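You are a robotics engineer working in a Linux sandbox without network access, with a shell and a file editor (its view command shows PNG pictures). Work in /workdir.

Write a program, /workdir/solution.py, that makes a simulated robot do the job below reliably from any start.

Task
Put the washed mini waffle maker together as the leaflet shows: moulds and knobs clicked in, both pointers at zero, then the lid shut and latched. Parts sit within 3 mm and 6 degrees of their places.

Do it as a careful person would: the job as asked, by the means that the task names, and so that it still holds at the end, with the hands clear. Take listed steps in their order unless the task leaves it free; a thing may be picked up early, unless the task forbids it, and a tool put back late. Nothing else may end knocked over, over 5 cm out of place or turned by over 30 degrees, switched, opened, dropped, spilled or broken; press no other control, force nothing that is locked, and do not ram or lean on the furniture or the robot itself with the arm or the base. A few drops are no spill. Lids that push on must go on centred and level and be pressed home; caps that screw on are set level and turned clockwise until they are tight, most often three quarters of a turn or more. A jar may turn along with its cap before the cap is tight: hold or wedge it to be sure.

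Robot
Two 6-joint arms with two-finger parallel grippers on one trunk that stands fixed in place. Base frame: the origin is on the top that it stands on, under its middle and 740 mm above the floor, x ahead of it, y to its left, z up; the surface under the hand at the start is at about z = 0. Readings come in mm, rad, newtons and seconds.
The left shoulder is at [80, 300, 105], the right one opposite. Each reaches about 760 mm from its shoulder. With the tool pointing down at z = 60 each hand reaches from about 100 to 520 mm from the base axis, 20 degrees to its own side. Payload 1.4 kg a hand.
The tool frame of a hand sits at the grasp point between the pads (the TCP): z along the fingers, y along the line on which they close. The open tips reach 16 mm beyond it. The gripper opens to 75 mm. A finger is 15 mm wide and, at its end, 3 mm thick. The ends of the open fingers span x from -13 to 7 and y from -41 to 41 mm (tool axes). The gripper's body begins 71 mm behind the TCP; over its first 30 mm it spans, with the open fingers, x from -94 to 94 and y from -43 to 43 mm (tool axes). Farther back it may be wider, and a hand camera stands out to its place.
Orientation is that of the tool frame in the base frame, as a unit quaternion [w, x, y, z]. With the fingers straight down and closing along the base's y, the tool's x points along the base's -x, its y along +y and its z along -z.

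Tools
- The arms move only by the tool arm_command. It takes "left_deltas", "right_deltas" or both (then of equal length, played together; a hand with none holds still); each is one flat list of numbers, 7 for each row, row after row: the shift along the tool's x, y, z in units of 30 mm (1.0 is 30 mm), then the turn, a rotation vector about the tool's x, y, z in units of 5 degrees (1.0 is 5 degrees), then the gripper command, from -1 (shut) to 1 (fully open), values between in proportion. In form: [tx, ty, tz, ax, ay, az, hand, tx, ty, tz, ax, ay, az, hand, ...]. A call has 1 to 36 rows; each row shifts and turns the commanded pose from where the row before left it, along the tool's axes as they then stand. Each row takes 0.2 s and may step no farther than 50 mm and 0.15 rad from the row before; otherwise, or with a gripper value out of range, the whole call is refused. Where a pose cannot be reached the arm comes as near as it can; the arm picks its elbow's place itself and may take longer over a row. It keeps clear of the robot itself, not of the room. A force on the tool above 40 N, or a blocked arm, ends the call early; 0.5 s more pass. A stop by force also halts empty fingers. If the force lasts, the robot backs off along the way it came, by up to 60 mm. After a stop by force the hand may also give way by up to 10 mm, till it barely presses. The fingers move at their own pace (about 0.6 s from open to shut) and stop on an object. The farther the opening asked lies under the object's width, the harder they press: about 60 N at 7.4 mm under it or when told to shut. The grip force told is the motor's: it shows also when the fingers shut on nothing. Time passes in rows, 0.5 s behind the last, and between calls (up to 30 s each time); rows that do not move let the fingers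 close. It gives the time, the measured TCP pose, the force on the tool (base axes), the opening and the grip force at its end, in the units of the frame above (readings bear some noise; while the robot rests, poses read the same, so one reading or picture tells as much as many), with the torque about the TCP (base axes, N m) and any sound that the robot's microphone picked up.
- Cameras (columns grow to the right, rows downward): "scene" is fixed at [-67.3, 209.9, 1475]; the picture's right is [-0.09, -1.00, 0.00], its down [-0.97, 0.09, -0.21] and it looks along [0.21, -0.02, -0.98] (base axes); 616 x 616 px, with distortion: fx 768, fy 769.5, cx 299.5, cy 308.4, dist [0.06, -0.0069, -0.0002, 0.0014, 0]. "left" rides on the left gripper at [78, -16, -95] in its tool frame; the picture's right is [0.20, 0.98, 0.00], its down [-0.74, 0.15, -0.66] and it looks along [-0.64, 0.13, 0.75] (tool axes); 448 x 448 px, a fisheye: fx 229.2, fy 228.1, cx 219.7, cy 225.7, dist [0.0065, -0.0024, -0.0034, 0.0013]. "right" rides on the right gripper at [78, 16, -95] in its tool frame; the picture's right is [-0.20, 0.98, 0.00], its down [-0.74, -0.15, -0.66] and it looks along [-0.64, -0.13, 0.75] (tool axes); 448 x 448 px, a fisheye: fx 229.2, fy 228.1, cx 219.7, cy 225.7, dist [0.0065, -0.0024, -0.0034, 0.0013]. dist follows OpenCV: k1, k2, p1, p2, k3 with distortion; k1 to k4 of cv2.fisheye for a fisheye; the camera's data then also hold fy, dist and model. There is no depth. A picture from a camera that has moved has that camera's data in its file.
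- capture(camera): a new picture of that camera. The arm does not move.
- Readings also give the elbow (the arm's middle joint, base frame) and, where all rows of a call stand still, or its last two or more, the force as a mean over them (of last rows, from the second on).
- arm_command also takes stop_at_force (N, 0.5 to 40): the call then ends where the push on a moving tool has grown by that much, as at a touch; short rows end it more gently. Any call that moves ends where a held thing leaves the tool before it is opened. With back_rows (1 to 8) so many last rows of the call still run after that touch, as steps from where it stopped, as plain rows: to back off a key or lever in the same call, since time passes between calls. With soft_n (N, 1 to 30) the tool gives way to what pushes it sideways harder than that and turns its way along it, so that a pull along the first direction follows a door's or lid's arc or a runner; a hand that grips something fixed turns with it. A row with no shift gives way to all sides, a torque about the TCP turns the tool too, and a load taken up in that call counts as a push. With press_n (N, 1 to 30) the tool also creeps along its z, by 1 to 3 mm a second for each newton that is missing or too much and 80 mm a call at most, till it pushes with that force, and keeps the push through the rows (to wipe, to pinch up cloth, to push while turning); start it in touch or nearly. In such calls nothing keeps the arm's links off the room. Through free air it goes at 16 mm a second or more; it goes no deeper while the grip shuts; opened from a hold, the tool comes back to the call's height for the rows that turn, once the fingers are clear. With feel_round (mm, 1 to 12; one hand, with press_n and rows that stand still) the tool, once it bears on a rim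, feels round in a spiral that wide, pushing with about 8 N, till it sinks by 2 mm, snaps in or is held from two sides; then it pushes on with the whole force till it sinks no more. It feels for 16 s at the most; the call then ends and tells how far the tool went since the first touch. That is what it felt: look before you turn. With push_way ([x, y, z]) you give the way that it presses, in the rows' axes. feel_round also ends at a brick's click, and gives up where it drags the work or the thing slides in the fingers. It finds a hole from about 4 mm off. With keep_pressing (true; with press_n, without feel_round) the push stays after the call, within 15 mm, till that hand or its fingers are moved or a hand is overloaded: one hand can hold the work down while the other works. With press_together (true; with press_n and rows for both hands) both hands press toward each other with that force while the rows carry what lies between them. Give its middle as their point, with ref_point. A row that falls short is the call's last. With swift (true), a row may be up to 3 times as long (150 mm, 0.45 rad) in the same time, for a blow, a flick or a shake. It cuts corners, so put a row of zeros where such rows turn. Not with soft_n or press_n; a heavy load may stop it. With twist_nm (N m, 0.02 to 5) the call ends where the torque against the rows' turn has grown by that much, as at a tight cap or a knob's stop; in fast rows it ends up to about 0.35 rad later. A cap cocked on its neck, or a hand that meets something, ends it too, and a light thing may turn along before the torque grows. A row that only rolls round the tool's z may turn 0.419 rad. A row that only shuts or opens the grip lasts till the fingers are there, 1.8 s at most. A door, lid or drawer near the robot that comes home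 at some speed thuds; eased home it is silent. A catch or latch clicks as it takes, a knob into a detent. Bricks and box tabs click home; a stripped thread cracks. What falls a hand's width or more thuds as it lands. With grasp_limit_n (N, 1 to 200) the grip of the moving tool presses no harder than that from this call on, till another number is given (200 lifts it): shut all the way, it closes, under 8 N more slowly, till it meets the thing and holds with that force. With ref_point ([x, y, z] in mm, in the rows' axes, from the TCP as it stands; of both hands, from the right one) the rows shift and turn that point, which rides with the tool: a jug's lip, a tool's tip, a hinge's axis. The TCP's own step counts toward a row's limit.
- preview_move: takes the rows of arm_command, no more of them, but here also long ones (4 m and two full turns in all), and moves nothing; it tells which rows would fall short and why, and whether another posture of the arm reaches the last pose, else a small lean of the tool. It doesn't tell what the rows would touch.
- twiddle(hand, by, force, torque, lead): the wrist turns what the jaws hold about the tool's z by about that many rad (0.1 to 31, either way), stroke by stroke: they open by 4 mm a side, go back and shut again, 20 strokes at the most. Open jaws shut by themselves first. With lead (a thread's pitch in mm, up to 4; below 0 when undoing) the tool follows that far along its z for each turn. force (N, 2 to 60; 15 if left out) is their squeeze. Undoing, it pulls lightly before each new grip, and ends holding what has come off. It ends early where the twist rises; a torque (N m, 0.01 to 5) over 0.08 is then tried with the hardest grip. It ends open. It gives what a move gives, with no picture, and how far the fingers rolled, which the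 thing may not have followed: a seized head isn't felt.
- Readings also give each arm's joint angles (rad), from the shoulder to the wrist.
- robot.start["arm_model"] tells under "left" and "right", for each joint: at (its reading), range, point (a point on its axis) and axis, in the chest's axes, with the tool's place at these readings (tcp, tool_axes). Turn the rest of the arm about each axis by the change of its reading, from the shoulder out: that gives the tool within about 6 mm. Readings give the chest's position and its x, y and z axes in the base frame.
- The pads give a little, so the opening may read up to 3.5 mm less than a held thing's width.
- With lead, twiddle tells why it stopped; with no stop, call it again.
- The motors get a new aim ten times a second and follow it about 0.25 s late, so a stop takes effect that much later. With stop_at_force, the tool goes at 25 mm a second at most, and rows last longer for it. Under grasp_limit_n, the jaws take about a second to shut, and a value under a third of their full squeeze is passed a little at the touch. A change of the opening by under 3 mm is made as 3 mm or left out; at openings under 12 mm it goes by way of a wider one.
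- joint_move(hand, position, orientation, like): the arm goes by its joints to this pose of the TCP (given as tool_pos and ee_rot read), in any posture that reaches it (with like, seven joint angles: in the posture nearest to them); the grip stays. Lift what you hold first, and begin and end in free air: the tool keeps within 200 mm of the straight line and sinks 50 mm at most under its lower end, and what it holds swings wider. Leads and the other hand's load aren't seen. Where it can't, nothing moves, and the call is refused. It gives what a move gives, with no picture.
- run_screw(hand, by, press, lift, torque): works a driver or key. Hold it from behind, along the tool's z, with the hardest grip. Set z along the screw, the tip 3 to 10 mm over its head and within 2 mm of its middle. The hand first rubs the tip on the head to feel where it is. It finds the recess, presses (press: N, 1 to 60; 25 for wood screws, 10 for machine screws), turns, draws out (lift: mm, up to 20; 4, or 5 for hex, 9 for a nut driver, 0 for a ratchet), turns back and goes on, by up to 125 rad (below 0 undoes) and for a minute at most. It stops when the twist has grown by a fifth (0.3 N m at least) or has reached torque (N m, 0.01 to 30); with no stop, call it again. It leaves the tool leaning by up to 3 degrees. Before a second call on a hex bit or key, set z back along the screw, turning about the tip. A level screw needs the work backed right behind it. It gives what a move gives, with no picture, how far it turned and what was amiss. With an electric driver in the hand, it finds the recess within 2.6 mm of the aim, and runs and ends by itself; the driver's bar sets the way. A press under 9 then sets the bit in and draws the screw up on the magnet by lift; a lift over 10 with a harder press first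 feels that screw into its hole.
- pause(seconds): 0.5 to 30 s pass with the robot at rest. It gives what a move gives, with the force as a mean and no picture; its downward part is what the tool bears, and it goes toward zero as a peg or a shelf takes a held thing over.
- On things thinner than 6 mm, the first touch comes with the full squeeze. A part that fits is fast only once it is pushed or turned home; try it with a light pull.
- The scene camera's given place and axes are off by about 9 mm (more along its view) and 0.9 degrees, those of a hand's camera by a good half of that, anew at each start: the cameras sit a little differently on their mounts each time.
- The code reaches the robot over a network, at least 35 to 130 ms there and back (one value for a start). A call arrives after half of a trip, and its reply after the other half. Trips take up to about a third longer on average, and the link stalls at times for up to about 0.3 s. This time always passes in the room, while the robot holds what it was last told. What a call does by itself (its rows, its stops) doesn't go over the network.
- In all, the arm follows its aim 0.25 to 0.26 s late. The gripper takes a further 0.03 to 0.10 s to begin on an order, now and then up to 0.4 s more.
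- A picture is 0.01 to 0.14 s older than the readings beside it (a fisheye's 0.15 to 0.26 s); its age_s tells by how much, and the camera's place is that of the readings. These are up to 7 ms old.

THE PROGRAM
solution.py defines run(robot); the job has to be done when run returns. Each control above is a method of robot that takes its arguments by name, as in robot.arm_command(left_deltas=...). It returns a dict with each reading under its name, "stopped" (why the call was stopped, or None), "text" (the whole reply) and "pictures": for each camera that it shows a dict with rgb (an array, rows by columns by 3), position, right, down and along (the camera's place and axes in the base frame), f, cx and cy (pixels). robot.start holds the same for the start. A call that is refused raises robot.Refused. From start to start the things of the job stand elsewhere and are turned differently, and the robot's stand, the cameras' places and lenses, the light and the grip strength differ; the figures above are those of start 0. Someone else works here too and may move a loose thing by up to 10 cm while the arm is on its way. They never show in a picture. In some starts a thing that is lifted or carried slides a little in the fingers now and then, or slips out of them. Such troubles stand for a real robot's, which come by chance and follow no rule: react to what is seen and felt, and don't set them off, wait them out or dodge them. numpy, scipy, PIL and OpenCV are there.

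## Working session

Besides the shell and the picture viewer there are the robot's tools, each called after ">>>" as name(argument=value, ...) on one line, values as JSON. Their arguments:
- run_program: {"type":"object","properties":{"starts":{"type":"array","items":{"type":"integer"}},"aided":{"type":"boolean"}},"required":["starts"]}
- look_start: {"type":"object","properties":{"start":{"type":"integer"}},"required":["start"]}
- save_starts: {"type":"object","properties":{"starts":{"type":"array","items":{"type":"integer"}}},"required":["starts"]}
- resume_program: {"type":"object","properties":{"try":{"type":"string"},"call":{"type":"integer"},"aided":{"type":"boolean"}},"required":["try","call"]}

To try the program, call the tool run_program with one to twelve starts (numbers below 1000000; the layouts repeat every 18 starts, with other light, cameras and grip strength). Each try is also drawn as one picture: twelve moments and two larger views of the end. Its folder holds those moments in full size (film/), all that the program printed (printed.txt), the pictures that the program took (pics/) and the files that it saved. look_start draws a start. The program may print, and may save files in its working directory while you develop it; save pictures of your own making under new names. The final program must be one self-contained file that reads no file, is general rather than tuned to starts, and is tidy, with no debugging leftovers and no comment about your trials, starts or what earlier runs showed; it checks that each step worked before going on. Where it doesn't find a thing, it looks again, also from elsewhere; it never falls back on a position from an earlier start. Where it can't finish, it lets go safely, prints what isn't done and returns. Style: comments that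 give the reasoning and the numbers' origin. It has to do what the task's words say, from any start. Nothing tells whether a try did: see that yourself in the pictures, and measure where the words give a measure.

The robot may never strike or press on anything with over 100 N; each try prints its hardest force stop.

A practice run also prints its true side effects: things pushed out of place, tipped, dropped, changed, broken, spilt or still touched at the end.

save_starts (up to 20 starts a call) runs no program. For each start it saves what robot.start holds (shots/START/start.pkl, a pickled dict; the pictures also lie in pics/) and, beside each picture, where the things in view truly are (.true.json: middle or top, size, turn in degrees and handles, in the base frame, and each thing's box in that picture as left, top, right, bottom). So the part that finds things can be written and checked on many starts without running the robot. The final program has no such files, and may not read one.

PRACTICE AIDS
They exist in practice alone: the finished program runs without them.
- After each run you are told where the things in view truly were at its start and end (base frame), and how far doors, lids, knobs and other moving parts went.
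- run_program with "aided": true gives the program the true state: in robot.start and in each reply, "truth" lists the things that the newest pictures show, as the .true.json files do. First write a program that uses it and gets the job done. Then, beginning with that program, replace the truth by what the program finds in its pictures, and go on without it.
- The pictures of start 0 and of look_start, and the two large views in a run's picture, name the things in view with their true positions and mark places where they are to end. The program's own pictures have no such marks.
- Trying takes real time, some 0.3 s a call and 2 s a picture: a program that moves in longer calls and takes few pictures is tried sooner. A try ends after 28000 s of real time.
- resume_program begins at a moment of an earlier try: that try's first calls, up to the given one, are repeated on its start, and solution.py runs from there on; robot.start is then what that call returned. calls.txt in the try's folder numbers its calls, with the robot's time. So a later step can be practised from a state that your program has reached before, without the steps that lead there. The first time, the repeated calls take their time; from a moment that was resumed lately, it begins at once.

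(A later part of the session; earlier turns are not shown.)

```bash
cd /workdir && wc -l src/*.py && cat src/10_geometry.py src/20_arm.py
```

```text
   108 src/10_geometry.py
   347 src/20_arm.py
   188 src/30_vision.py
   159 src/40_maker.py
   255 src/50_parts.py
   115 src/60_room.py
   272 src/70_plan.py
   593 src/80_job.py
   214 src/85_lid.py
  2251 total
import itertools

import cv2
import numpy as np
from scipy.ndimage import gaussian_filter1d, maximum_filter1d
from scipy.optimize import least_squares
from scipy.spatial.transform import Rotation


class Trouble(Exception):
    """A step did not work; the text says what was seen or felt."""


# --------------------------------------------------------------------------- geometry
# Poses are 4x4 matrices. Lengths are in mm; angles are in degrees unless marked as rad.

def rot(vector):
    """Rotation matrix of a rotation vector (rad)."""
    return cv2.Rodrigues(np.asarray(vector, float).reshape(3, 1))[0]


def frame(turn=np.eye(3), place=(0, 0, 0)):
    pose = np.eye(4)
    pose[:3, :3], pose[:3, 3] = turn, place
    return pose


def shift(x=0.0, y=0.0, z=0.0):
    return frame(place=(x, y, z))


def spin(x=0.0, y=0.0, z=0.0):
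    return frame(rot(np.radians([x, y, z])))


def inv(pose):
    return frame(pose[:3, :3].T, -pose[:3, :3].T @ pose[:3, 3])


def carry(pose, points):
    return np.asarray(points, float) @ pose[:3, :3].T + pose[:3, 3]


def from_six(six):
    """Pose from a shift and a rotation vector (rad)."""
    return frame(rot(six[3:]), six[:3])


def to_six(pose):
    return np.r_[pose[:3, 3], Rotation.from_matrix(pose[:3, :3]).as_rotvec()]


def yaw_of(pose):
    return np.degrees(np.arctan2(pose[1, 0], pose[0, 0]))


def wrap(angle, period=360.0):
    return (angle + period / 2) % period - period / 2


def flat(x, y, yaw=0.0, z=0.0):
    """Pose of a thing that stands level."""
    return shift(x, y, z) @ spin(z=yaw)


def gap(a, b):
    """Level distance between two poses."""
    return float(np.hypot(*(a[:2, 3] - b[:2, 3])))


def tool_down(place, yaw=0.0, pitch=0.0):
    """Tool pose with the fingers down, swung forward by pitch toward the heading yaw.
    The hand's camera then sits behind the fingers and looks along the heading."""
    return flat(place[0], place[1], yaw, place[2]) @ spin(y=180 - pitch)

# A solid is a box with rounded upright edges, as a row: the inverse of its middle's pose (12),
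# its half sizes (3) and the radius of the rounding.

def solid(pose, xs, ys, zs, radius=0.0):
    low, high = np.array([xs, ys, zs], float).T
    return np.r_[inv(pose @ shift(*(low + high) / 2))[:3].ravel(), (high - low) / 2, radius]


def within(solids, points):
    """The points in the axes of each solid."""
    rows = solids[:, :12].reshape(-1, 3, 4)
    return points @ rows[:, :, :3].transpose(0, 2, 1) + rows[:, None, :, 3]


def distances(solids, points):
    """Distance of each point from the nearest solid; negative inside one."""
    def corner(a, b):
        return np.hypot(np.maximum(a, 0), np.maximum(b, 0)) + np.minimum(np.maximum(a, b), 0)
    beyond, radius = np.abs(within(solids, points)) - solids[:, None, 12:15], solids[:, 15, None]
    return corner(corner(beyond[..., 0] + radius, beyond[..., 1] + radius) - radius, beyond[..., 2]).min(0)


def hidden(solids, eye, points):
    """Which points lie behind a solid as seen from the eye."""
    if not len(solids):
        return np.zeros(len(points), bool)
    start, half = within(solids, points), solids[:, None, 12:15]
    way = within(solids, eye[None]) - start + 1e-9
    a, b = (-half - start) / way, (half - start) / way
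    enter, leave = np.minimum(a, b).max(2), np.maximum(a, b).min(2)
    return ((enter < leave) & (leave > 0) & (enter < 1)).any(0)



# --------------------------------------------------------------------------- the arms

JOINTS = [0, 1, 3, 4, 5, 6]     # the readings list seven angles; the third is not a joint
# Friction lets each joint rest up to this far behind its command (rad). A joint that is always
# eased in from the same side lags by the same amount, so the tool repeats to about 0.5 mm.
DEAD_BAND = np.array([0.006, 0.024, 0.013, 0.019, 0.016, 0.016])
BACK_OFF = np.array([0.020, 0.060, 0.045, 0.050, 0.045, 0.045])     # where the easing begins
EASE = (0.6, 0.3, 0.13, 0.05, 0.015, 0.0)
NEAR = 165.0                # this close to the foot, the shoulder hardly lifts the tool any more
STRAIGHT_ELBOW = 0.42           # rad; the arm is stretched out at 0.24
# The robot keeps these points of the hand (x, y, z) so far from the axis of the shoulder's housing,
# which stands 34 mm ahead of the foot's axis between z = 52 and 122 (measured with preview_move).
GUARDED = np.array([(74, -16, -92, 55), (-77, 29, -79, 73), (-65, -24, -77, 72), (-13, 40, -63, 58),
                    (-10, -43, -72, 54), (-3, -21, -16, 60), (-3, 21, -16, 60)], float)
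MIRROR = np.diag([1.0, -1.0, 1.0, 1.0])
LEFT_MOUNT = frame(rot(np.radians([-34.4, -28.0, 74.8])), (78, -16, -95.5))
MOUNT = {"left": LEFT_MOUNT, "right": MIRROR @ LEFT_MOUNT @ np.diag([-1.0, 1.0, 1.0, 1.0])}


class Kinematics:
    """The arm as its motors see it, from robot.start["arm_model"]."""

    def __init__(self, model, chest):
        self.rest = np.array(model["at"])[JOINTS]
        self.limits = np.array(model["range"])[JOINTS]
        self.limits[2, 0] = STRAIGHT_ELBOW
        self.points = np.array(model["point"])[JOINTS] + chest
        axes = np.array(model["axis"])[JOINTS]
        self.axes = axes / np.linalg.norm(axes, axis=1, keepdims=True)
        u, _, vt = np.linalg.svd(np.array(model["tool_axes"]).T)
        self.tool = frame(u @ vt, np.array(model["tcp"]) + chest)

    def chain(self, q):
        """The tool's pose, and each joint's axis with a point on it."""
        turn, place = np.eye(3), np.zeros(3)
        axes, points = np.zeros((6, 3)), np.zeros((6, 3))
        for i in range(6):
            axes[i], points[i] = turn @ self.axes[i], turn @ self.points[i] + place
            turn = turn @ rot(self.axes[i] * (q[i] - self.rest[i]))
            place = points[i] - turn @ self.points[i]
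        return frame(turn, place) @ self.tool, axes, points

    def forward(self, q, jacobian=False):
        pose, axes, points = self.chain(q)
        if jacobian:
            return pose, np.vstack([np.cross(axes, pose[:3, 3] - points).T, axes.T])
        return pose

    def inverse(self, pose, q):
        """Joint angles near q that give the pose, or None."""
        weight = np.array([1, 1, 1, 200, 200, 200.0])       # 200 mm: the wrist's length
        for _ in range(25):
            now, jacobian = self.forward(q, True)
            turn = Rotation.from_matrix(pose[:3, :3] @ now[:3, :3].T).as_rotvec()
            error = np.r_[pose[:3, 3] - now[:3, 3], turn] * weight
            if np.abs(error).max() < 0.01:
                return q
            jacobian *= weight[:, None]
            step = np.linalg.solve(jacobian.T @ jacobian + 4 * np.eye(6), jacobian.T @ error)
            q = q + step * min(1.0, 0.4 / np.abs(step).max())
            q[2] = max(q[2], 0.27)                          # keep the elbow up
        return None

    def room(self, q):
        """Least distance of a joint from its limit (rad)."""
        return min((q - self.limits[:, 0]).min(), (self.limits[:, 1] - q).min())


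class Arm:
    """One arm with its gripper and camera.

    The motors' readings are off by a constant for each joint and a small lean of the base, and
    the camera is off on its mount. These are measured from pictures; every pose that goes in or
    out of this class is a true one.
    """

    def __init__(self, robot, hand):
        self.robot, self.hand = robot, hand
        self.kin = Kinematics(robot.start["arm_model"][hand], np.array(robot.start["chest position"]))
        self.foot = self.kin.points[0, :2]
        self.offsets, self.base, self.mount = np.zeros(6), np.eye(4), MOUNT[hand]
        self.sag = np.zeros(6)              # what the joints lag by beyond DEAD_BAND
        self.opening, self.snaps, self.clicks = 75.0, 0, 0
        self.q = self.kin.rest
        self.aim = self.q_aim = None        # the command, which rows are relative to
        self.cut_short = False              # whether the robot has altered the command
        self.snags = []                     # poses that have been tried in vain
        self.read(robot.start)

    # ---- model

    def model(self, q):
        return self.base @ self.kin.forward(q + self.offsets)

    @property
    def pose(self):
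        return self.model(self.q)

    def joints(self, pose, margin=0.07):
        """Joint angles for a true pose, or None. The margin leaves room for BACK_OFF."""
        guess = self.kin.rest.copy()
        way = pose[:2, 3] - self.foot
        guess[0] = -np.arctan2(way[1], way[0])
        guess[5] = np.radians(wrap(np.degrees(guess[0] + np.arctan2(-pose[0, 1], pose[1, 1]))))
        q = self.kin.inverse(inv(self.base) @ pose, guess)
        if q is None or self.kin.room(q - self.offsets) < margin:
            return None
        return q - self.offsets

    def leeway(self, q):
        """How far the hand is from the zone round the shoulder that the robot bars it from."""
        x, y, z = carry(spin(z=np.degrees(q[0])) @ shift(*-self.foot) @ self.kin.forward(q), GUARDED[:, :3]).T
        return (np.linalg.norm([x - 34, y, z - np.clip(z, 52, 122)], axis=0) - GUARDED[:, 3]).min()

    def outward(self, pose):
        """The level direction from the foot to a pose, and how far the pose lies inside 170 mm from the foot."""
        way = np.r_[pose[:2, 3] - self.foot, 0]
        return way / np.linalg.norm(way), max(170 - np.linalg.norm(way), 0)

    def lifters(self, q):
        """The two joints that lower the tool onto q: shoulder and elbow, or elbow and wrist near the foot."""
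        return [2, 3] if np.linalg.norm(self.kin.forward(q)[:2, 3] - self.foot) < NEAR else [1, 2]

    def sides(self, q):
        """The way that each joint turns as it is eased in to q. The lifters turn against each other."""
        sides = np.ones(6)
        sides[self.lifters(q)[1]] = -1
        return sides

    def backed(self, q):
        return q - self.sides(q) * BACK_OFF

    def above(self, q, height):
        """Joint angles that lie this high over q and from which the lifters alone bring the tool
        straight down to q."""
        joints = self.lifters(q)
        for _ in range(4):
            pose, jacobian = self.kin.forward(q + self.offsets, True)
            first, second = (pose[:2, 3] - self.foot) @ jacobian[:2, joints]
            step = np.zeros(6)
            step[joints] = -1, np.clip(first / second, 0, 0.6 if joints[0] == 1 else 2)
            q = q + step * height / 4 / (jacobian[2] @ step)
        return q

    # ---- calls to the robot

    def call(self, control, **arguments):
        try:
            return self.read(getattr(self.robot, control)(**arguments))
        except self.robot.Refused as refusal:
            raise Trouble("the robot refused a move: %s" % refusal)

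    def read(self, reply):
        self.reply = reply
        w, x, y, z = reply[self.hand + "_ee_rot"]
        self.reading = frame(Rotation.from_quat([x, y, z, w]).as_matrix(), reply[self.hand + "_tool_pos"])
        angles = np.array(reply[self.hand + "_joint angles"])[JOINTS]
        q = self.kin.inverse(self.reading, angles)      # the tool's place is the steadier reading
        self.q = angles if q is None else q
        self.width = reply[self.hand + "_gripper_width"]
        self.force = np.array(reply[self.hand + "_wrist_force"])
        heard = reply.get("text", "").partition("heard:")[2].partition("\n")[0]
        self.snaps += "snap" in heard
        self.clicks += "click" in heard
        return reply

    def sync(self):
        """Make the command known again: stops and presses move it. Needs free air.
        Close to its shoulder the robot refuses this, so the hand then draws outward first."""
        for _ in range(5):
            q = np.clip(self.q, self.kin.limits[:, 0] + 0.01, self.kin.limits[:, 1] - 0.01)
            self.aim, self.q_aim, self.cut_short = self.kin.forward(q), q, False
            x, y, z, w = Rotation.from_matrix(self.aim[:3, :3]).as_quat()
            try:
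                return self.call("joint_move", hand=self.hand, position=self.aim[:3, 3].tolist(),
                                 orientation=[float(w), float(x), float(y), float(z)])
            except Trouble:
                self.slide(self.outward(self.pose)[0] * 15 + [0, 0, 8], 2)
        raise Trouble("the robot finds no way for the %s arm" % self.hand)

    def send(self, steps, **options):
        """Play steps, each a shift and a rotation vector in the tool's axes, with the present opening."""
        grip = np.clip(self.opening / 37.5 - 1, -1, 1)
        rows = [[*step[:3] / 30, *np.degrees(step[3:]) / 5, grip] for step in steps]
        for i in range(0, len(rows), 36):
            reply = self.call("arm_command", **{self.hand + "_deltas": np.ravel(rows[i:i + 36]).tolist()}, **options)
            self.cut_short |= "out of reach" in reply["text"]
            if reply["stopped"]:
                self.aim, self.q_aim = self.reading, self.q
                break
        return reply

    def play(self, path, **options):
        """Command a list of joint angles, a row for each, or more where the step is long."""
        steps = []
        for q in path:
            q = np.clip(q, self.kin.limits[:, 0] + 0.005, self.kin.limits[:, 1] - 0.005)
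            six = to_six(inv(self.aim) @ self.kin.forward(q))
            count = int(max(np.linalg.norm(six[:3]) / 42, np.linalg.norm(six[3:]) / 0.13)) + 1
            for between in np.linspace(self.q_aim, q, count + 1)[1:]:
                pose = self.kin.forward(between)
                steps.append(to_six(inv(self.aim) @ pose))
                self.aim = pose
            self.q_aim = q
        return self.send(steps, **options)

    def move(self, path, **options):
        """Play a path through free air."""
        reply = self.play(path, **options)
        if reply["stopped"]:
            raise Trouble("the %s arm was stopped: %s" % (self.hand, reply["stopped"]))
        if self.cut_short:
            self.sync()
        return reply

    def grip(self, opening, rows=3, **options):
        self.opening = opening
        return self.send(np.zeros((rows, 6)), **options)

    # ---- moves

    def line(self, start, goal, step=12.0):
        """Joint path along a straight line between two true poses."""
        six = to_six(inv(start) @ goal)
        count = int(max(np.linalg.norm(six[:3]) / step, np.linalg.norm(six[3:]) / 0.1)) + 1
        path = [self.joints(start @ from_six(six * (i + 1) / count), 0.0) for i in range(count)]
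        return [q for q in path if q is not None]

    def raised(self, q, height):
        """q lifted to at least this height; where the wrist is at its limit the tool tips up.
        Near the foot the way slants outward, away from the shoulder, once it is over the parts."""
        pose = self.model(q)
        if pose[2, 3] >= height:
            return q
        way, inside = self.outward(pose)
        lifted = shift(*way[:2] * np.clip(2 * (height - max(pose[2, 3], 44)), 0, inside), height - pose[2, 3]) @ pose
        high = self.kin.inverse(inv(self.base) @ lifted, q + self.offsets)
        if high is not None and self.kin.room(high - self.offsets) > 0.01:
            return high - self.offsets
        if not inside:
            return self.above(q, height - pose[2, 3])
        for share in np.r_[np.linspace(0.2, 1, 5), 1]:      # by the three big joints alone
            miss = (pose + share * (lifted - pose) - self.model(q))[:3, 3]
            q = q + np.r_[np.linalg.solve(self.kin.forward(q + self.offsets, True)[1][:3, :3], miss), 0, 0, 0]
        return q

    def column(self, q, height):
        """Path from q straight up to the height."""
        return [q] + [self.raised(q, level) for level in np.arange(height, self.model(q)[2, 3], -15.0)[::-1]]

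    def across(self, stations, height):
        """Path through these joint angles that nowhere sinks under the height."""
        return [self.raised(q, height) for a, b in zip(stations, stations[1:])
                for q in np.linspace(a, b, int(np.abs(b - a).max() / 0.09) + 2)[1:]]

    def settle(self, q, tolerance=np.inf, path=None):
        """Come to rest at q from its sides, learning the sag until the tool is within tolerance.
        The path, if any, leads to where the easing begins."""
        back = self.backed(q)
        for attempt in range(5):
            if attempt or path is None:
                path = [(self.q_aim + back) / 2]
            goal = q + self.sag + self.sides(q) * DEAD_BAND
            self.move(path + [back, back] + [goal + (back - goal) * e for e in EASE])
            miss = np.linalg.norm(self.pose[:3, 3] - self.model(q)[:3, 3])
            if miss > 25:
                raise Trouble("the %s hand stays %.0f mm from its aim" % (self.hand, miss))
            self.sag = np.clip(self.sag + 0.7 * (q - self.q), -0.02, 0.02)
            if miss < tolerance * (1 + attempt / 4):
                return
            if miss > 8:        # more than friction accounts for
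                self.sync()

    def descend(self, q):
        """From a settled pose given by above(), go down to q: the other joints stay stuck."""
        start, goal, joints = self.q_aim.copy(), self.q_aim.copy(), self.lifters(q)
        goal[joints] = (q + self.sag + self.sides(q) * DEAD_BAND)[joints]
        return self.play([goal + (start - goal) * e for e in (0.85, 0.65, 0.45) + EASE[1:]])

    def follow(self, path, slack, most=30.0, force=None):
        """Go along a joint path under a load; yields after each call how far the tool trails (mm).
        The soft wrist gives way to the load, so the three big joints put the command ahead by what
        the tool trailed, up to most. While it trails by more than slack, a point is tried again."""
        lead, last = np.zeros(3), self.q
        for i, q in enumerate(path):
            friction, last = DEAD_BAND * np.tanh((q - last) / 0.004), q
            jacobian = self.kin.forward(q + self.offsets, True)[1]
            options = {} if force is None else {"grasp_limit_n": float(force[i])}
            for _ in range(3):
                goal = q + self.sag + friction + np.r_[np.linalg.solve(jacobian[:3, :3], lead), 0, 0, 0]
                self.move(list(np.linspace(self.q_aim, goal, 4)[1:]), **options)
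                trail = self.model(q)[:3, 3] - self.pose[:3, 3]
                lead = 0.95 * lead + 0.7 * trail
                lead *= min(1, most / np.linalg.norm(lead))
                yield np.linalg.norm(trail)
                if np.linalg.norm(trail) < slack:
                    break

    def creep(self, way, turn):
        """Shift the tool by a few millimetres in the level, or turn it by a few degrees about the vertical.
        Only the foot's joint and the wrist's pitch and roll move, which leaves the height alone.
        Their command runs ahead, step by step, till friction gives and the readings follow."""
        start, joints = self.pose, [0, 3, 5]
        weight = np.array([1, 1, 40.0])         # 40 mm: a part's corner
        jacobian = self.kin.forward(self.q + self.offsets, True)[1][np.ix_([0, 1, 5], joints)] * weight[:, None]
        wanted = np.r_[way, np.radians(turn)] * weight
        for _ in range(10):
            left = wanted - np.r_[(self.pose - start)[:2, 3], np.radians(yaw_of(self.pose @ inv(start)))] * weight
            note("    creep", left, self.pose[2, 3] - start[2, 3])
            if left @ wanted < 0.15 * wanted @ wanted:
                return
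            step = np.zeros(6)
            step[joints] = np.linalg.solve(jacobian, left * min(1, 2.5 / np.linalg.norm(left)))
            self.move([self.q_aim + step] * 2)

    def slide(self, way, rows=1, **options):
        """Shift the command by way (base axes), in so many rows."""
        return self.send([np.r_[self.pose[:3, :3].T @ way / rows, 0, 0, 0]] * rows, **options)

    def press(self, force, way=(0, 0, 0), rows=5, **options):
        """Bear straight down with the force, while the command shifts by way."""
        down = self.pose[:3, :3].T @ [0, 0, -1]
        return self.slide(np.array(way, float), rows, press_n=force, push_way=down.tolist(), **options)

    def ease_off(self):
        """Take a hard push off the tool, or the fingers would shoot down as they open."""
        for _ in range(3):
            self.press(3)
            note("    eased", self.force)
            if self.force[2] < 14:      # the joints' friction alone reads up to that
                break

    def rise(self, height):
        """Lift by this much. After a press the command lies deep below the tool, so it is raised
        in steps until the readings follow."""
        goal = self.pose[2, 3] + height
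        for _ in range(14):
            if self.pose[2, 3] > goal:
                break
            way, inside = self.outward(self.pose)
            self.slide(way * min(inside, 20) * (self.pose[2, 3] > 40) + [0, 0, 16], 2)
        self.sync()

    def look(self):
        return View(self, self.robot.capture(camera=self.hand)["pictures"][self.hand])
```

```bash
cd /workdir && cat src/80_job.py | head -420
```

```text
# --------------------------------------------------------------------------- the job

CRUISE = 105.0              # the tool's height on the way: a held part clears the maker by 25 mm
FIRM = 200                  # the pads hold by friction of 0.4, so a push of 25 N needs the full grip
GENTLE = 20
LID_GRIP = 25
# Places to look from, high over whatever lies on the table: distance and direction from the arm's
# foot, swing of the heading, pitch, height, opening. The openings differ for calibrate_mount.
SURVEY = [(210, 20, 0, -15, 135, 50), (175, -10, 80, 0, 125, 75), (210, -35, 0, -15, 135, 75), (230, -60, 0, 0, 135, 25),
          (250, -78, 0, 0, 135, 75), (410, -68, 0, 0, 135, 50), (470, -45, 45, 0, 150, 0),
          (490, -32, -20, 0, 160, 0), (380, -42, 0, 0, 135, 75), (260, 4, -4, 3, 130, 75)]
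# Places to look at the maker from, in its frame: place, heading, pitch.
MAKER_VIEWS = [((0, -40, 130), 0, 12), ((-170, -50, 120), 15, 0), ((-60, -75, 120), -65, 0),
               ((-30, -190, 110), 55, 0), ((10, -130, 170), 10, 25)]


def note(*words):
    pass


class Job:
    def __init__(self, robot):
        self.arm = Arm(robot, "left")
        self.room = Room(self.arm.foot)
        self.held = None            # the part in the fingers, in the tool's frame
        self.gripped = None         # its pose there when the fingers shut on it
        self.releases = 0           # how often the fingers have let go of a part
        self.flap, self.latched = 0.0, False

    # ---- getting about

    def go(self, q, tolerance=np.inf, opening=None):
        """Travel to q at a safe height; the fingers take the opening once they are up there. Where the
        direct way is tight, the wrist does its turning at a hub in front of the foot."""
        arm, solids = self.arm, self.room.solids()
        height = CRUISE + 35 * bool(self.room.lid)      # the shut lid stands 101 mm high
        up, down = arm.column(arm.q, height), arm.column(arm.backed(q), height)
        if opening not in (None, arm.opening) and self.held is None:
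            if len(up) > 1:
                arm.move(up[1:])
            arm.opening, up = opening, up[-1:]
        hub = arm.joints(tool_down((*(arm.foot + [280, -60]), CRUISE + 20), -12, 10))
        hubs = [np.r_[hub[:4], end[4:]] for end in (up[-1], down[-1])]
        best = (-np.inf, None)
        for stations in ([], hubs[:1], hubs[1:], hubs, [hub]):
            path = arm.across([up[-1], *stations, down[-1]], height)
            free = [clearance(arm, at, max(arm.opening, arm.width), solids, self.held) for at in [up[-1]] + path]
            best = max(best, (min(free), path), key=lambda option: option[0])
            if min(free) >= min(10, free[0] - 0.5, free[-1] - 0.5):
                best = (min(free), path)
                break
        if best[0] < 0: note("  tight way", best[0], free[0], free[-1])
        if best[0] < min(free[0], 0) - 12:      # twice the margins
            raise Trouble("the hand has no free way to (%.0f, %.0f, %.0f)" % tuple(arm.model(q)[:3, 3]))
        arm.settle(q, tolerance, up[1:] + best[1] + down[-2::-1])

    def reach(self, pose, margin=0.03):
        q = self.arm.joints(pose, margin)
        if q is None:
            raise Trouble("the arm does not reach (%.0f, %.0f, %.0f)" % tuple(pose[:3, 3]))
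        return q

    def let_go(self, opening):
        """Take the load off the fingers, so that they don't jump, then open them."""
        self.arm.move([(self.arm.q_aim + self.arm.q) / 2, self.arm.q])
        self.arm.grip(opening)

    def look_from(self, place, heading, pitch, opening=75):
        """A view from a pose, with more pitch if it takes that to reach; None if there's no room."""
        solids = self.room.solids()
        for extra in range(0, 30, 3):
            q = self.arm.joints(tool_down(place, heading, pitch + extra))
            if q is not None and clearance(self.arm, q, 75, solids, self.held) > 8:
                self.go(q, opening=opening)
                return self.arm.look()
        return None

    def survey(self, aside=0):
        """Views of the whole bench; aside turns the hand, which changes its shadows and the glare."""
        views = []
        for radius, azimuth, swing, pitch, z, opening in SURVEY:
            place = carry(flat(*self.arm.foot, azimuth), (radius, 0, z))
            views.append(self.look_from(place, azimuth + swing + aside, pitch, opening))
        return [view for view in views + [self.look_into_gap()] if view]

    def maker_views(self):
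        """Views of the maker from several sides."""
        for place, heading, pitch in MAKER_VIEWS:
            view = self.look_from(carry(self.room.maker, place), yaw_of(self.room.maker) + heading, pitch)
            if view:
                yield view

    def look_into_gap(self):
        if self.room.gap is not None:
            return self.look_from((*(self.room.gap - [15, 0]), 125), -15, 12)

    # ---- getting to know the place

    def explore(self):
        arm, room = self.arm, self.room
        arm.sync()
        views = self.survey()
        calibrate_mount(arm, views)
        room.maker = self.find_maker(views[-1])
        for _ in range(3):      # a maker that is moved meanwhile spoils the round
            near, sightings = [], []
            for view in self.maker_views():
                fit = Fit(lambda pose: [maker_sight(view, pose)], room.maker, (20, 20, 20, 5, 5, 5), (10, 6, 4, 3, 2, 2))
                if fit.share < 0.7:
                    fit = search_maker(view)
                if fit.share > 0.6:
                    near.append(view)
                    sightings.append((view.q, inv(fit.pose) @ view.camera))
                    room.maker, error = calibrate_arm(arm, sightings)
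            note("calibrated", len(sightings), error)
            if len(sightings) > 2 and error < 2:
                break
        else:
            raise Trouble("the views of the maker do not agree")
        room.add_wall(*find_wall(views + near, room.maker)[1:])
        room.add_leaflets(*find_leaflets(views + near, room.maker, room.wall))
        note("maker", room.maker[:2, 3], yaw_of(room.maker), "wall", room.wall)
        for view in filter(None, views + near + [self.look_into_gap()]):
            self.take_stock(view)
        note(*[(part.kind.name[:4], *part.pose[:2, 3].round(), round(part.weight, 1)) for part in room.loose])

    def find_maker(self, view):
        """Search for the maker in this view, and else from other places over the bench."""
        for x, y in ((330, 340), (380, 250), (280, 380), (300, 200)):
            fit = view and search_maker(view, self.room.seated, self.held)
            if fit and fit.share > 0.55 and fit.count > 60:
                return flat(*fit.pose[:2, 3], yaw_of(fit.pose))
            view = self.look_from((x, y, 130), 0, 3)
        raise Trouble("the waffle maker is not to be seen")

    def sight_maker(self, view):
        """The maker's pose as this view has it, or None if it isn't where it was. What is left of
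        the arm's errors is the same for the maker and the fingers, so it drops out."""
        room = self.room

        def fit_from(guess):
            return Fit(lambda pose: [maker_sight(view, pose, room.seated, self.held)], guess, (6, 6, 3, 1, 1, 1.5),
                       (10, 6, 4, 3, 2, 2))

        # In poor light a true fit finds 0.4 of the marks; one that has caught on the wrong rims, up to as many.
        fit = fit_from(room.maker)
        if 0.3 < fit.share < 0.5:
            fit = max([fit] + [fit_from(room.maker @ shift(*carry(spin(z=turn), (12, 0, 0)))) for turn in range(0, 360, 60)],
                      key=lambda fit: fit.count)
        note("  maker", fit.share, fit.count, to_six(inv(room.maker) @ fit.pose) * [1, 1, 1, 57, 57, 57], fit.error[:3])
        if fit.share < 0.38 or fit.count < 30:
            return None
        room.maker = flat(*fit.pose[:2, 3], yaw_of(fit.pose))
        return fit.pose

    def strays(self, view, kind):
        """What look like parts of this kind that lie unseated on the maker: on the rims, or on other
        parts. The maker has many edges, so these finds have no weight yet."""
        room, found = self.room, []
        known = [room.maker @ part.pose for part in room.seated if part.kind is kind]
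        for z in (FLOOR + 2, FLOOR + 14):
            for part in find_parts(view, np.array(room.fixed + room.maker_solids()), z):
                x, y, _ = carry(inv(room.maker), part.pose[:3, 3])
                if (part.kind is kind and part.weight > 0.8 and -160 < x < 110 and -270 < y < 85 and
                        all(gap(part.pose, pose) > 12 for pose in known)):
                    found.append(Part(kind, part.pose))
        return found

    def take_stock(self, view, fresh=False, stray=None):
        """Add what a view shows to the list of loose parts. A fresh view outweighs older ones.
        Parts of the stray kind are looked for on the maker, too."""
        room = self.room
        blockers = room.standing()
        found = find_parts(view, blockers)
        for part in self.strays(view, stray) if stray else ():
            if all(gap(part.pose, other.pose) > 20 or not other.on_maker for other in room.loose):
                room.loose.append(part)
        for part in room.loose if fresh else ():     # what should show and doesn't, has gone
            rim = part.outline() + [0, 0, part.kind.height]
            if (not part.on_maker and all(gap(part.pose, other.pose) > 25 for other in found) and view.shows(view.camera, rim).all() and
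                    gap(part.pose, view.camera) < 170 and not hidden(blockers, view.camera[:3, 3], rim).any()):
                part.weight = min(part.weight / 3, 1.0)
        for part in found:
            if part.weight > SURE:
                room.rightmost = min(room.rightmost, part.pose[1, 3])
            rivals = [other for other in room.loose if distances(other.solid()[None], part.pose[None, :3, 3])[0] < 10
                      or distances(part.solid()[None], other.pose[None, :3, 3])[0] < 10]
            for other in rivals:
                if other.kind is part.kind:
                    agree = part.weight < 0.8 and gap(part.pose, other.pose) < 8
                    if other.weight > 2 * part.weight and (agree or not fresh):
                        part.pose = other.pose
                    part.weight += other.weight
                    part.peak = max(part.weight, other.peak)
            if all(other.kind is part.kind or other.weight < part.weight or fresh and part.weight > 0.8
                   for other in rivals):
                room.loose = [other for other in room.loose if other not in rivals] + [part]
        return [part for part in found if part in room.loose]

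    def inspect(self, part):
        """Look at a part from close by, from more than one side if need be. If it isn't there, it
        is struck off. One on the maker has to show in the same place from two sides."""
        room, sighted, sure = self.room, [], part.peak > SURE and not part.on_maker
        for q in viewpoints(self.arm, room, part.pose[:3, 3], 3):
            self.go(q, opening=75)
            view = self.arm.look()
            found = self.strays(view, part.kind) if part.on_maker else self.take_stock(view, fresh=True)
            found = [seen for seen in found if seen.kind is part.kind and gap(seen.pose, part.pose) < 30]
            if not found and sure:      # steel may mirror its surroundings so that it takes a hint to see it
                fit = fit_part(view, part.kind, part.pose, room.standing())
                note("  hint", part.kind.name, fit.share, fit.count, gap(fit.pose, part.pose))
                if fit.share > 0.55 and fit.count > 14:
                    part.pose, part.weight = flat(*fit.pose[:2, 3], yaw_of(fit.pose), fit.pose[2, 3]), 1.0
                    return part
            for seen in found:
                if not part.on_maker:
                    return seen
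                if any(np.linalg.norm((seen.pose - other.pose)[:3, 3]) < 5 for other in sighted):
                    part.pose, part.weight = seen.pose, 1.0
                    return part
            sighted += found
            if not sure and not sighted:      # a faint find is worth only one look
                break
        room.loose = [other for other in room.loose if other is not part]
        return None

    # ---- one part

    def choose(self, kind, seat):
        """A loose part of this kind that has just been seen, and a plan for it."""
        arm, room = self.arm, self.room
        searches, tried = [0, -45, 45], []
        for _ in range(30):
            # Those on the maker or by its handle come first, then those that lie handy; faint finds are last.
            handle = room.maker @ shift(y=-295)
            parts = sorted((part for part in room.loose if part.kind is kind and
                            all(gap(part.pose, pose) > 20 for pose in tried)),
                           key=lambda part: (not part.on_maker, part.weight < SURE, part.peak < SURE,
                                             gap(part.pose, handle) > 70, abs(polar(arm, part.pose[:3, 3])[0] - 330)))
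            if not parts:
                if not searches:
                    break
                for view in self.survey(searches.pop(0)):
                    self.take_stock(view, fresh=True)
                for view in self.maker_views():
                    self.take_stock(view, fresh=True, stray=kind)
                tried, arm.snags = [], []
                continue
            part = next((part for part in parts if part.on_maker or
                         part.weight > SURE and plan_move(arm, room, part, seat, part).grip is not None), parts[0])
            part = self.inspect(part)
            if part is None:
                continue
            plan = plan_move(arm, room, part, seat, part)
            if plan.grip is not None:
                return part, plan
            if part.on_maker or not self.move_aside(
                    part, lambda there: plan_move(arm, room, there, seat, part).grip is not None):
                tried.append(part.pose)
        return None, None

    def refit(self, part):
        """Measure a part again from where the hand hovers; returns how far it was off."""
        room, view = self.room, self.arm.look()
        solids = np.array(room.maker_solids())
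        fit = fit_part(view, part.kind, part.pose, solids, (12, 8, 5, 3, 2, 2))
        if fit.share < 0.6:
            near = [pose for kind, pose, _ in candidates(view, part.pose[2, 3]) if kind is part.kind and gap(pose, part.pose) < 25]
            fit = max([fit] + [fit_part(view, part.kind, guess, solids)
                               for guess in [fit.pose] + [flat(*pose[:2, 3], yaw_of(part.pose), pose[2, 3]) for pose in near]],
                      key=lambda fit: fit.count)
        note("  refit", fit.share, fit.count, to_six(inv(part.pose) @ fit.pose) * [1, 1, 1, 57, 57, 57])
        if fit.share < (0.42 if part.kind is TROUGH else 0.5) or fit.count < 7:
            raise Trouble("the %s is not seen under the hand" % part.kind.name)
        off, part.pose = gap(part.pose, fit.pose), flat(*fit.pose[:2, 3], yaw_of(fit.pose), fit.pose[2, 3])
        return off

    def come_down(self, part, offset, opening):
        """Bring the tool down to a pose in a part's frame, guided by the camera."""
        arm = self.arm
        try:
            self.go(arm.above(self.reach(part.pose @ offset), 22), 2, opening)
            for _ in range(3):
                off = self.refit(part)
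                q = self.reach(part.pose @ offset)
                arm.settle(arm.above(q, 22), 1)
                if off < 5:
                    break
            # Shut fingers are only to get into a mould's hollow, where they may land on its studs.
            stopped = arm.descend(q)["stopped"]
            note("  came down", (arm.pose - arm.model(q))[:3, 3], arm.lifters(q))
            if stopped or arm.pose[2, 3] > arm.model(q)[2, 3] + (5.5 if opening else 10):
                raise Trouble("the fingers met something over the %s" % part.kind.name)
        except Trouble:
            arm.snags += [part.pose @ offset] * (not part.on_maker)
            raise

    def take_hold(self, part, hold):
        arm = self.arm
        note("hold", part.kind.name, part.pose[:2, 3], hold.opening, hold.width, "lean", np.degrees(np.arccos(-hold.pose[2, 2])), "cost", hold.cost)
        self.come_down(part, inv(part.pose) @ hold.pose, hold.opening)
        arm.snags.append(arm.pose)      # should the part stay where it is, another hold is tried next
        if hold.width is not None:
            arm.grip(0, 6, grasp_limit_n=GENTLE)
            note("  gripped", arm.width)
            if arm.width < hold.width / 2:
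                raise Trouble("the fingers missed the %s" % part.kind.name)

    def move_aside(self, part, good):
        """Slide a part to where good(part) holds, or else lift it to a free spot; returns whether there was a way."""
        arm, room = self.arm, self.room
        drag = plan_drag(arm, room, part, good)
        if drag:
            self.drag(part, *drag)
            return True
        for hold in [] if room.overhangs(part) else holds(arm, room, part, to_lift=True)[:3]:
            held = Part(part.kind, inv(hold.pose) @ hold.squared)
            if free_spot(arm, room, held, hold.width + 12) is not None:
                self.take_hold(part, hold)
                self.held, self.gripped = held, held.pose
                room.loose.remove(part)
                self.put_back()
                return True
        return False

    def drag(self, part, hold, way):
        """Slide a part over the table. In a mould the fingers bear down; a small part would tip or
        wedge on a finger under that push, so the hand keeps its height instead."""
        arm = self.arm
        note("drag", way)
        self.take_hold(part, hold)
        start, length = arm.pose @ TIP, np.linalg.norm(way)
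        if part.kind is MOULD:
            for _ in range(8):
                left = length - (arm.pose @ TIP - start)[:3, 3] @ way / length
                note("  left", left, carry(arm.pose, TIP[:3, 3])[2] - part.pose[2, 3], arm.force)
                if left < 5 or arm.press(3, way * min(left, 60) / length, int(min(left, 60) / 6) + 2)["stopped"]:
                    break
        else:
            for trail in arm.follow(arm.line(arm.pose, shift(*way) @ arm.pose, 8.0), 6, 15):
                note("  slid", trail, (arm.pose @ TIP - start)[:3, 3], arm.force, arm.width)
                if trail > 20:
                    break
        part.pose = shift(*(arm.pose @ TIP - start)[:2, 3]) @ part.pose
        if hold.width is not None:
            if (arm.pose @ TIP - start)[2, 3] > 2:
                arm.press(2, rows=3)
            arm.grip(hold.opening)
        arm.rise(25)

    def pick(self, part, plan):
        arm, kind = self.arm, part.kind
        self.come_down(part, spin(z=plan.turn) @ plan.grip, min(plan.width + 12, 75))
        off = to_six(inv(arm.pose) @ part.pose @ spin(z=plan.turn) @ plan.grip)
        arm.grip(0, 6, grasp_limit_n=FIRM if kind.clicks else GENTLE)
        note("  gripped", arm.width, off * [1, 1, 1, 57, 57, 57])
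        if abs(arm.width + 1 - plan.width) > 3.5:
            raise Trouble("the fingers closed to %.1f mm on the %s" % (arm.width, kind.name))
        # The pads centre the part and square it; only what is off in their own plane remains.
        self.gripped = from_six(off * [1, 0, 1, 0, 1, 0]) @ inv(plan.grip)
        self.held = Part(kind, self.gripped)
        self.room.loose.remove(part)

    def sight_held(self, view):
        """Measure how the part sits in the fingers: it may slide and tip in the plane of the pads."""
        held, mount, pads = self.held, self.arm.mount, shift(z=12)
        inner = inv(pads) @ self.gripped

        # Only a mould shows enough edges to tell its distance from the camera; of the others it is
        # taken that they slide downward if at all.
        spread = (4, 1, 4, 1, 5, 1) if held.kind is MOULD else (0.7, 0.7, 2.5, 1, 1.5, 2)

        def fit_from(start, rim):
            def sights(pose):
                return [(view, mount, moved(inner, part_sight(view, mount, held.kind, pose @ inner, rim=rim)[2]))]
            return Fit(sights, pads, spread, (6, 4, 3, 2, 2), start)

        fits = [fit_from(start, rim) for start in (pads, held.pose @ inv(inner)) for rim in held.kind.rims]
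        if max(fit.share for fit in fits) < 0.55:
            fits += [fit_from(shift(x * spread[0], 0, z) @ pads, rim)
                     for x in (-1, 0, 1) for z in (-4, 0, 4, 8) for rim in held.kind.rims]
        fit = max(fits, key=lambda fit: fit.count)
        off = to_six(inv(pads) @ fit.pose)
        note("  held", fit.share, fit.count, len(fits), off * [1, 1, 1, 57, 57, 57])
        if (fit.share < (0.42 if held.kind is MOULD else 0.3) or abs(np.degrees(off[4])) > 6 or
                not held.kind.clicks and abs(off[2]) > 3.6):
            raise Trouble("the %s has shifted in the fingers" % held.kind.name)
        held.pose = fit.pose @ inner

    def line_up(self, goal):
        """Bring the held part HOVER over its seat; returns the joint angles that seat it and the
        maker's pose."""
        arm, room = self.arm, self.room
        self.go(arm.above(self.reach(room.maker @ goal @ inv(self.held.pose)), 35), 3)
        for _ in range(6):
            view = arm.look()
            self.sight_held(view)
            maker = self.sight_maker(view)
            if maker is None:
                room.maker = self.find_maker(view)
                self.go(arm.above(self.reach(room.maker @ goal @ inv(self.held.pose)), 35), 3)
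                continue
            q = self.reach(maker @ goal @ inv(self.held.pose))
            miss = to_six(inv(arm.model(arm.above(q, HOVER))) @ arm.pose)
            miss = max(np.linalg.norm(miss[:3]), 40 * np.linalg.norm(miss[3:]))     # 40 mm: a part's corner
            if miss > 0.7:
                arm.settle(arm.above(q, HOVER), 0.6 if miss < 10 else 1.5)
            if miss < 4:
                return q, maker
        raise Trouble("the %s does not come to rest over its seat" % self.held.kind.name)

    def put(self, plan):
        """Lower the held part into its seat, press it home if it clicks, and let go. A steel part is
        not pressed: that would only push the soft hand aside."""
        arm, kind = self.arm, self.held.kind
        # A part that stays on the rim is tried a little nearer and farther: the camera judges that worst.
        for nudge in (0, -1.2, 1.2):
            q, maker = self.line_up(plan.goal @ shift(*nudge * plan.grip[:2, 0]))
            snaps = arm.snaps
            arm.descend(q)
```

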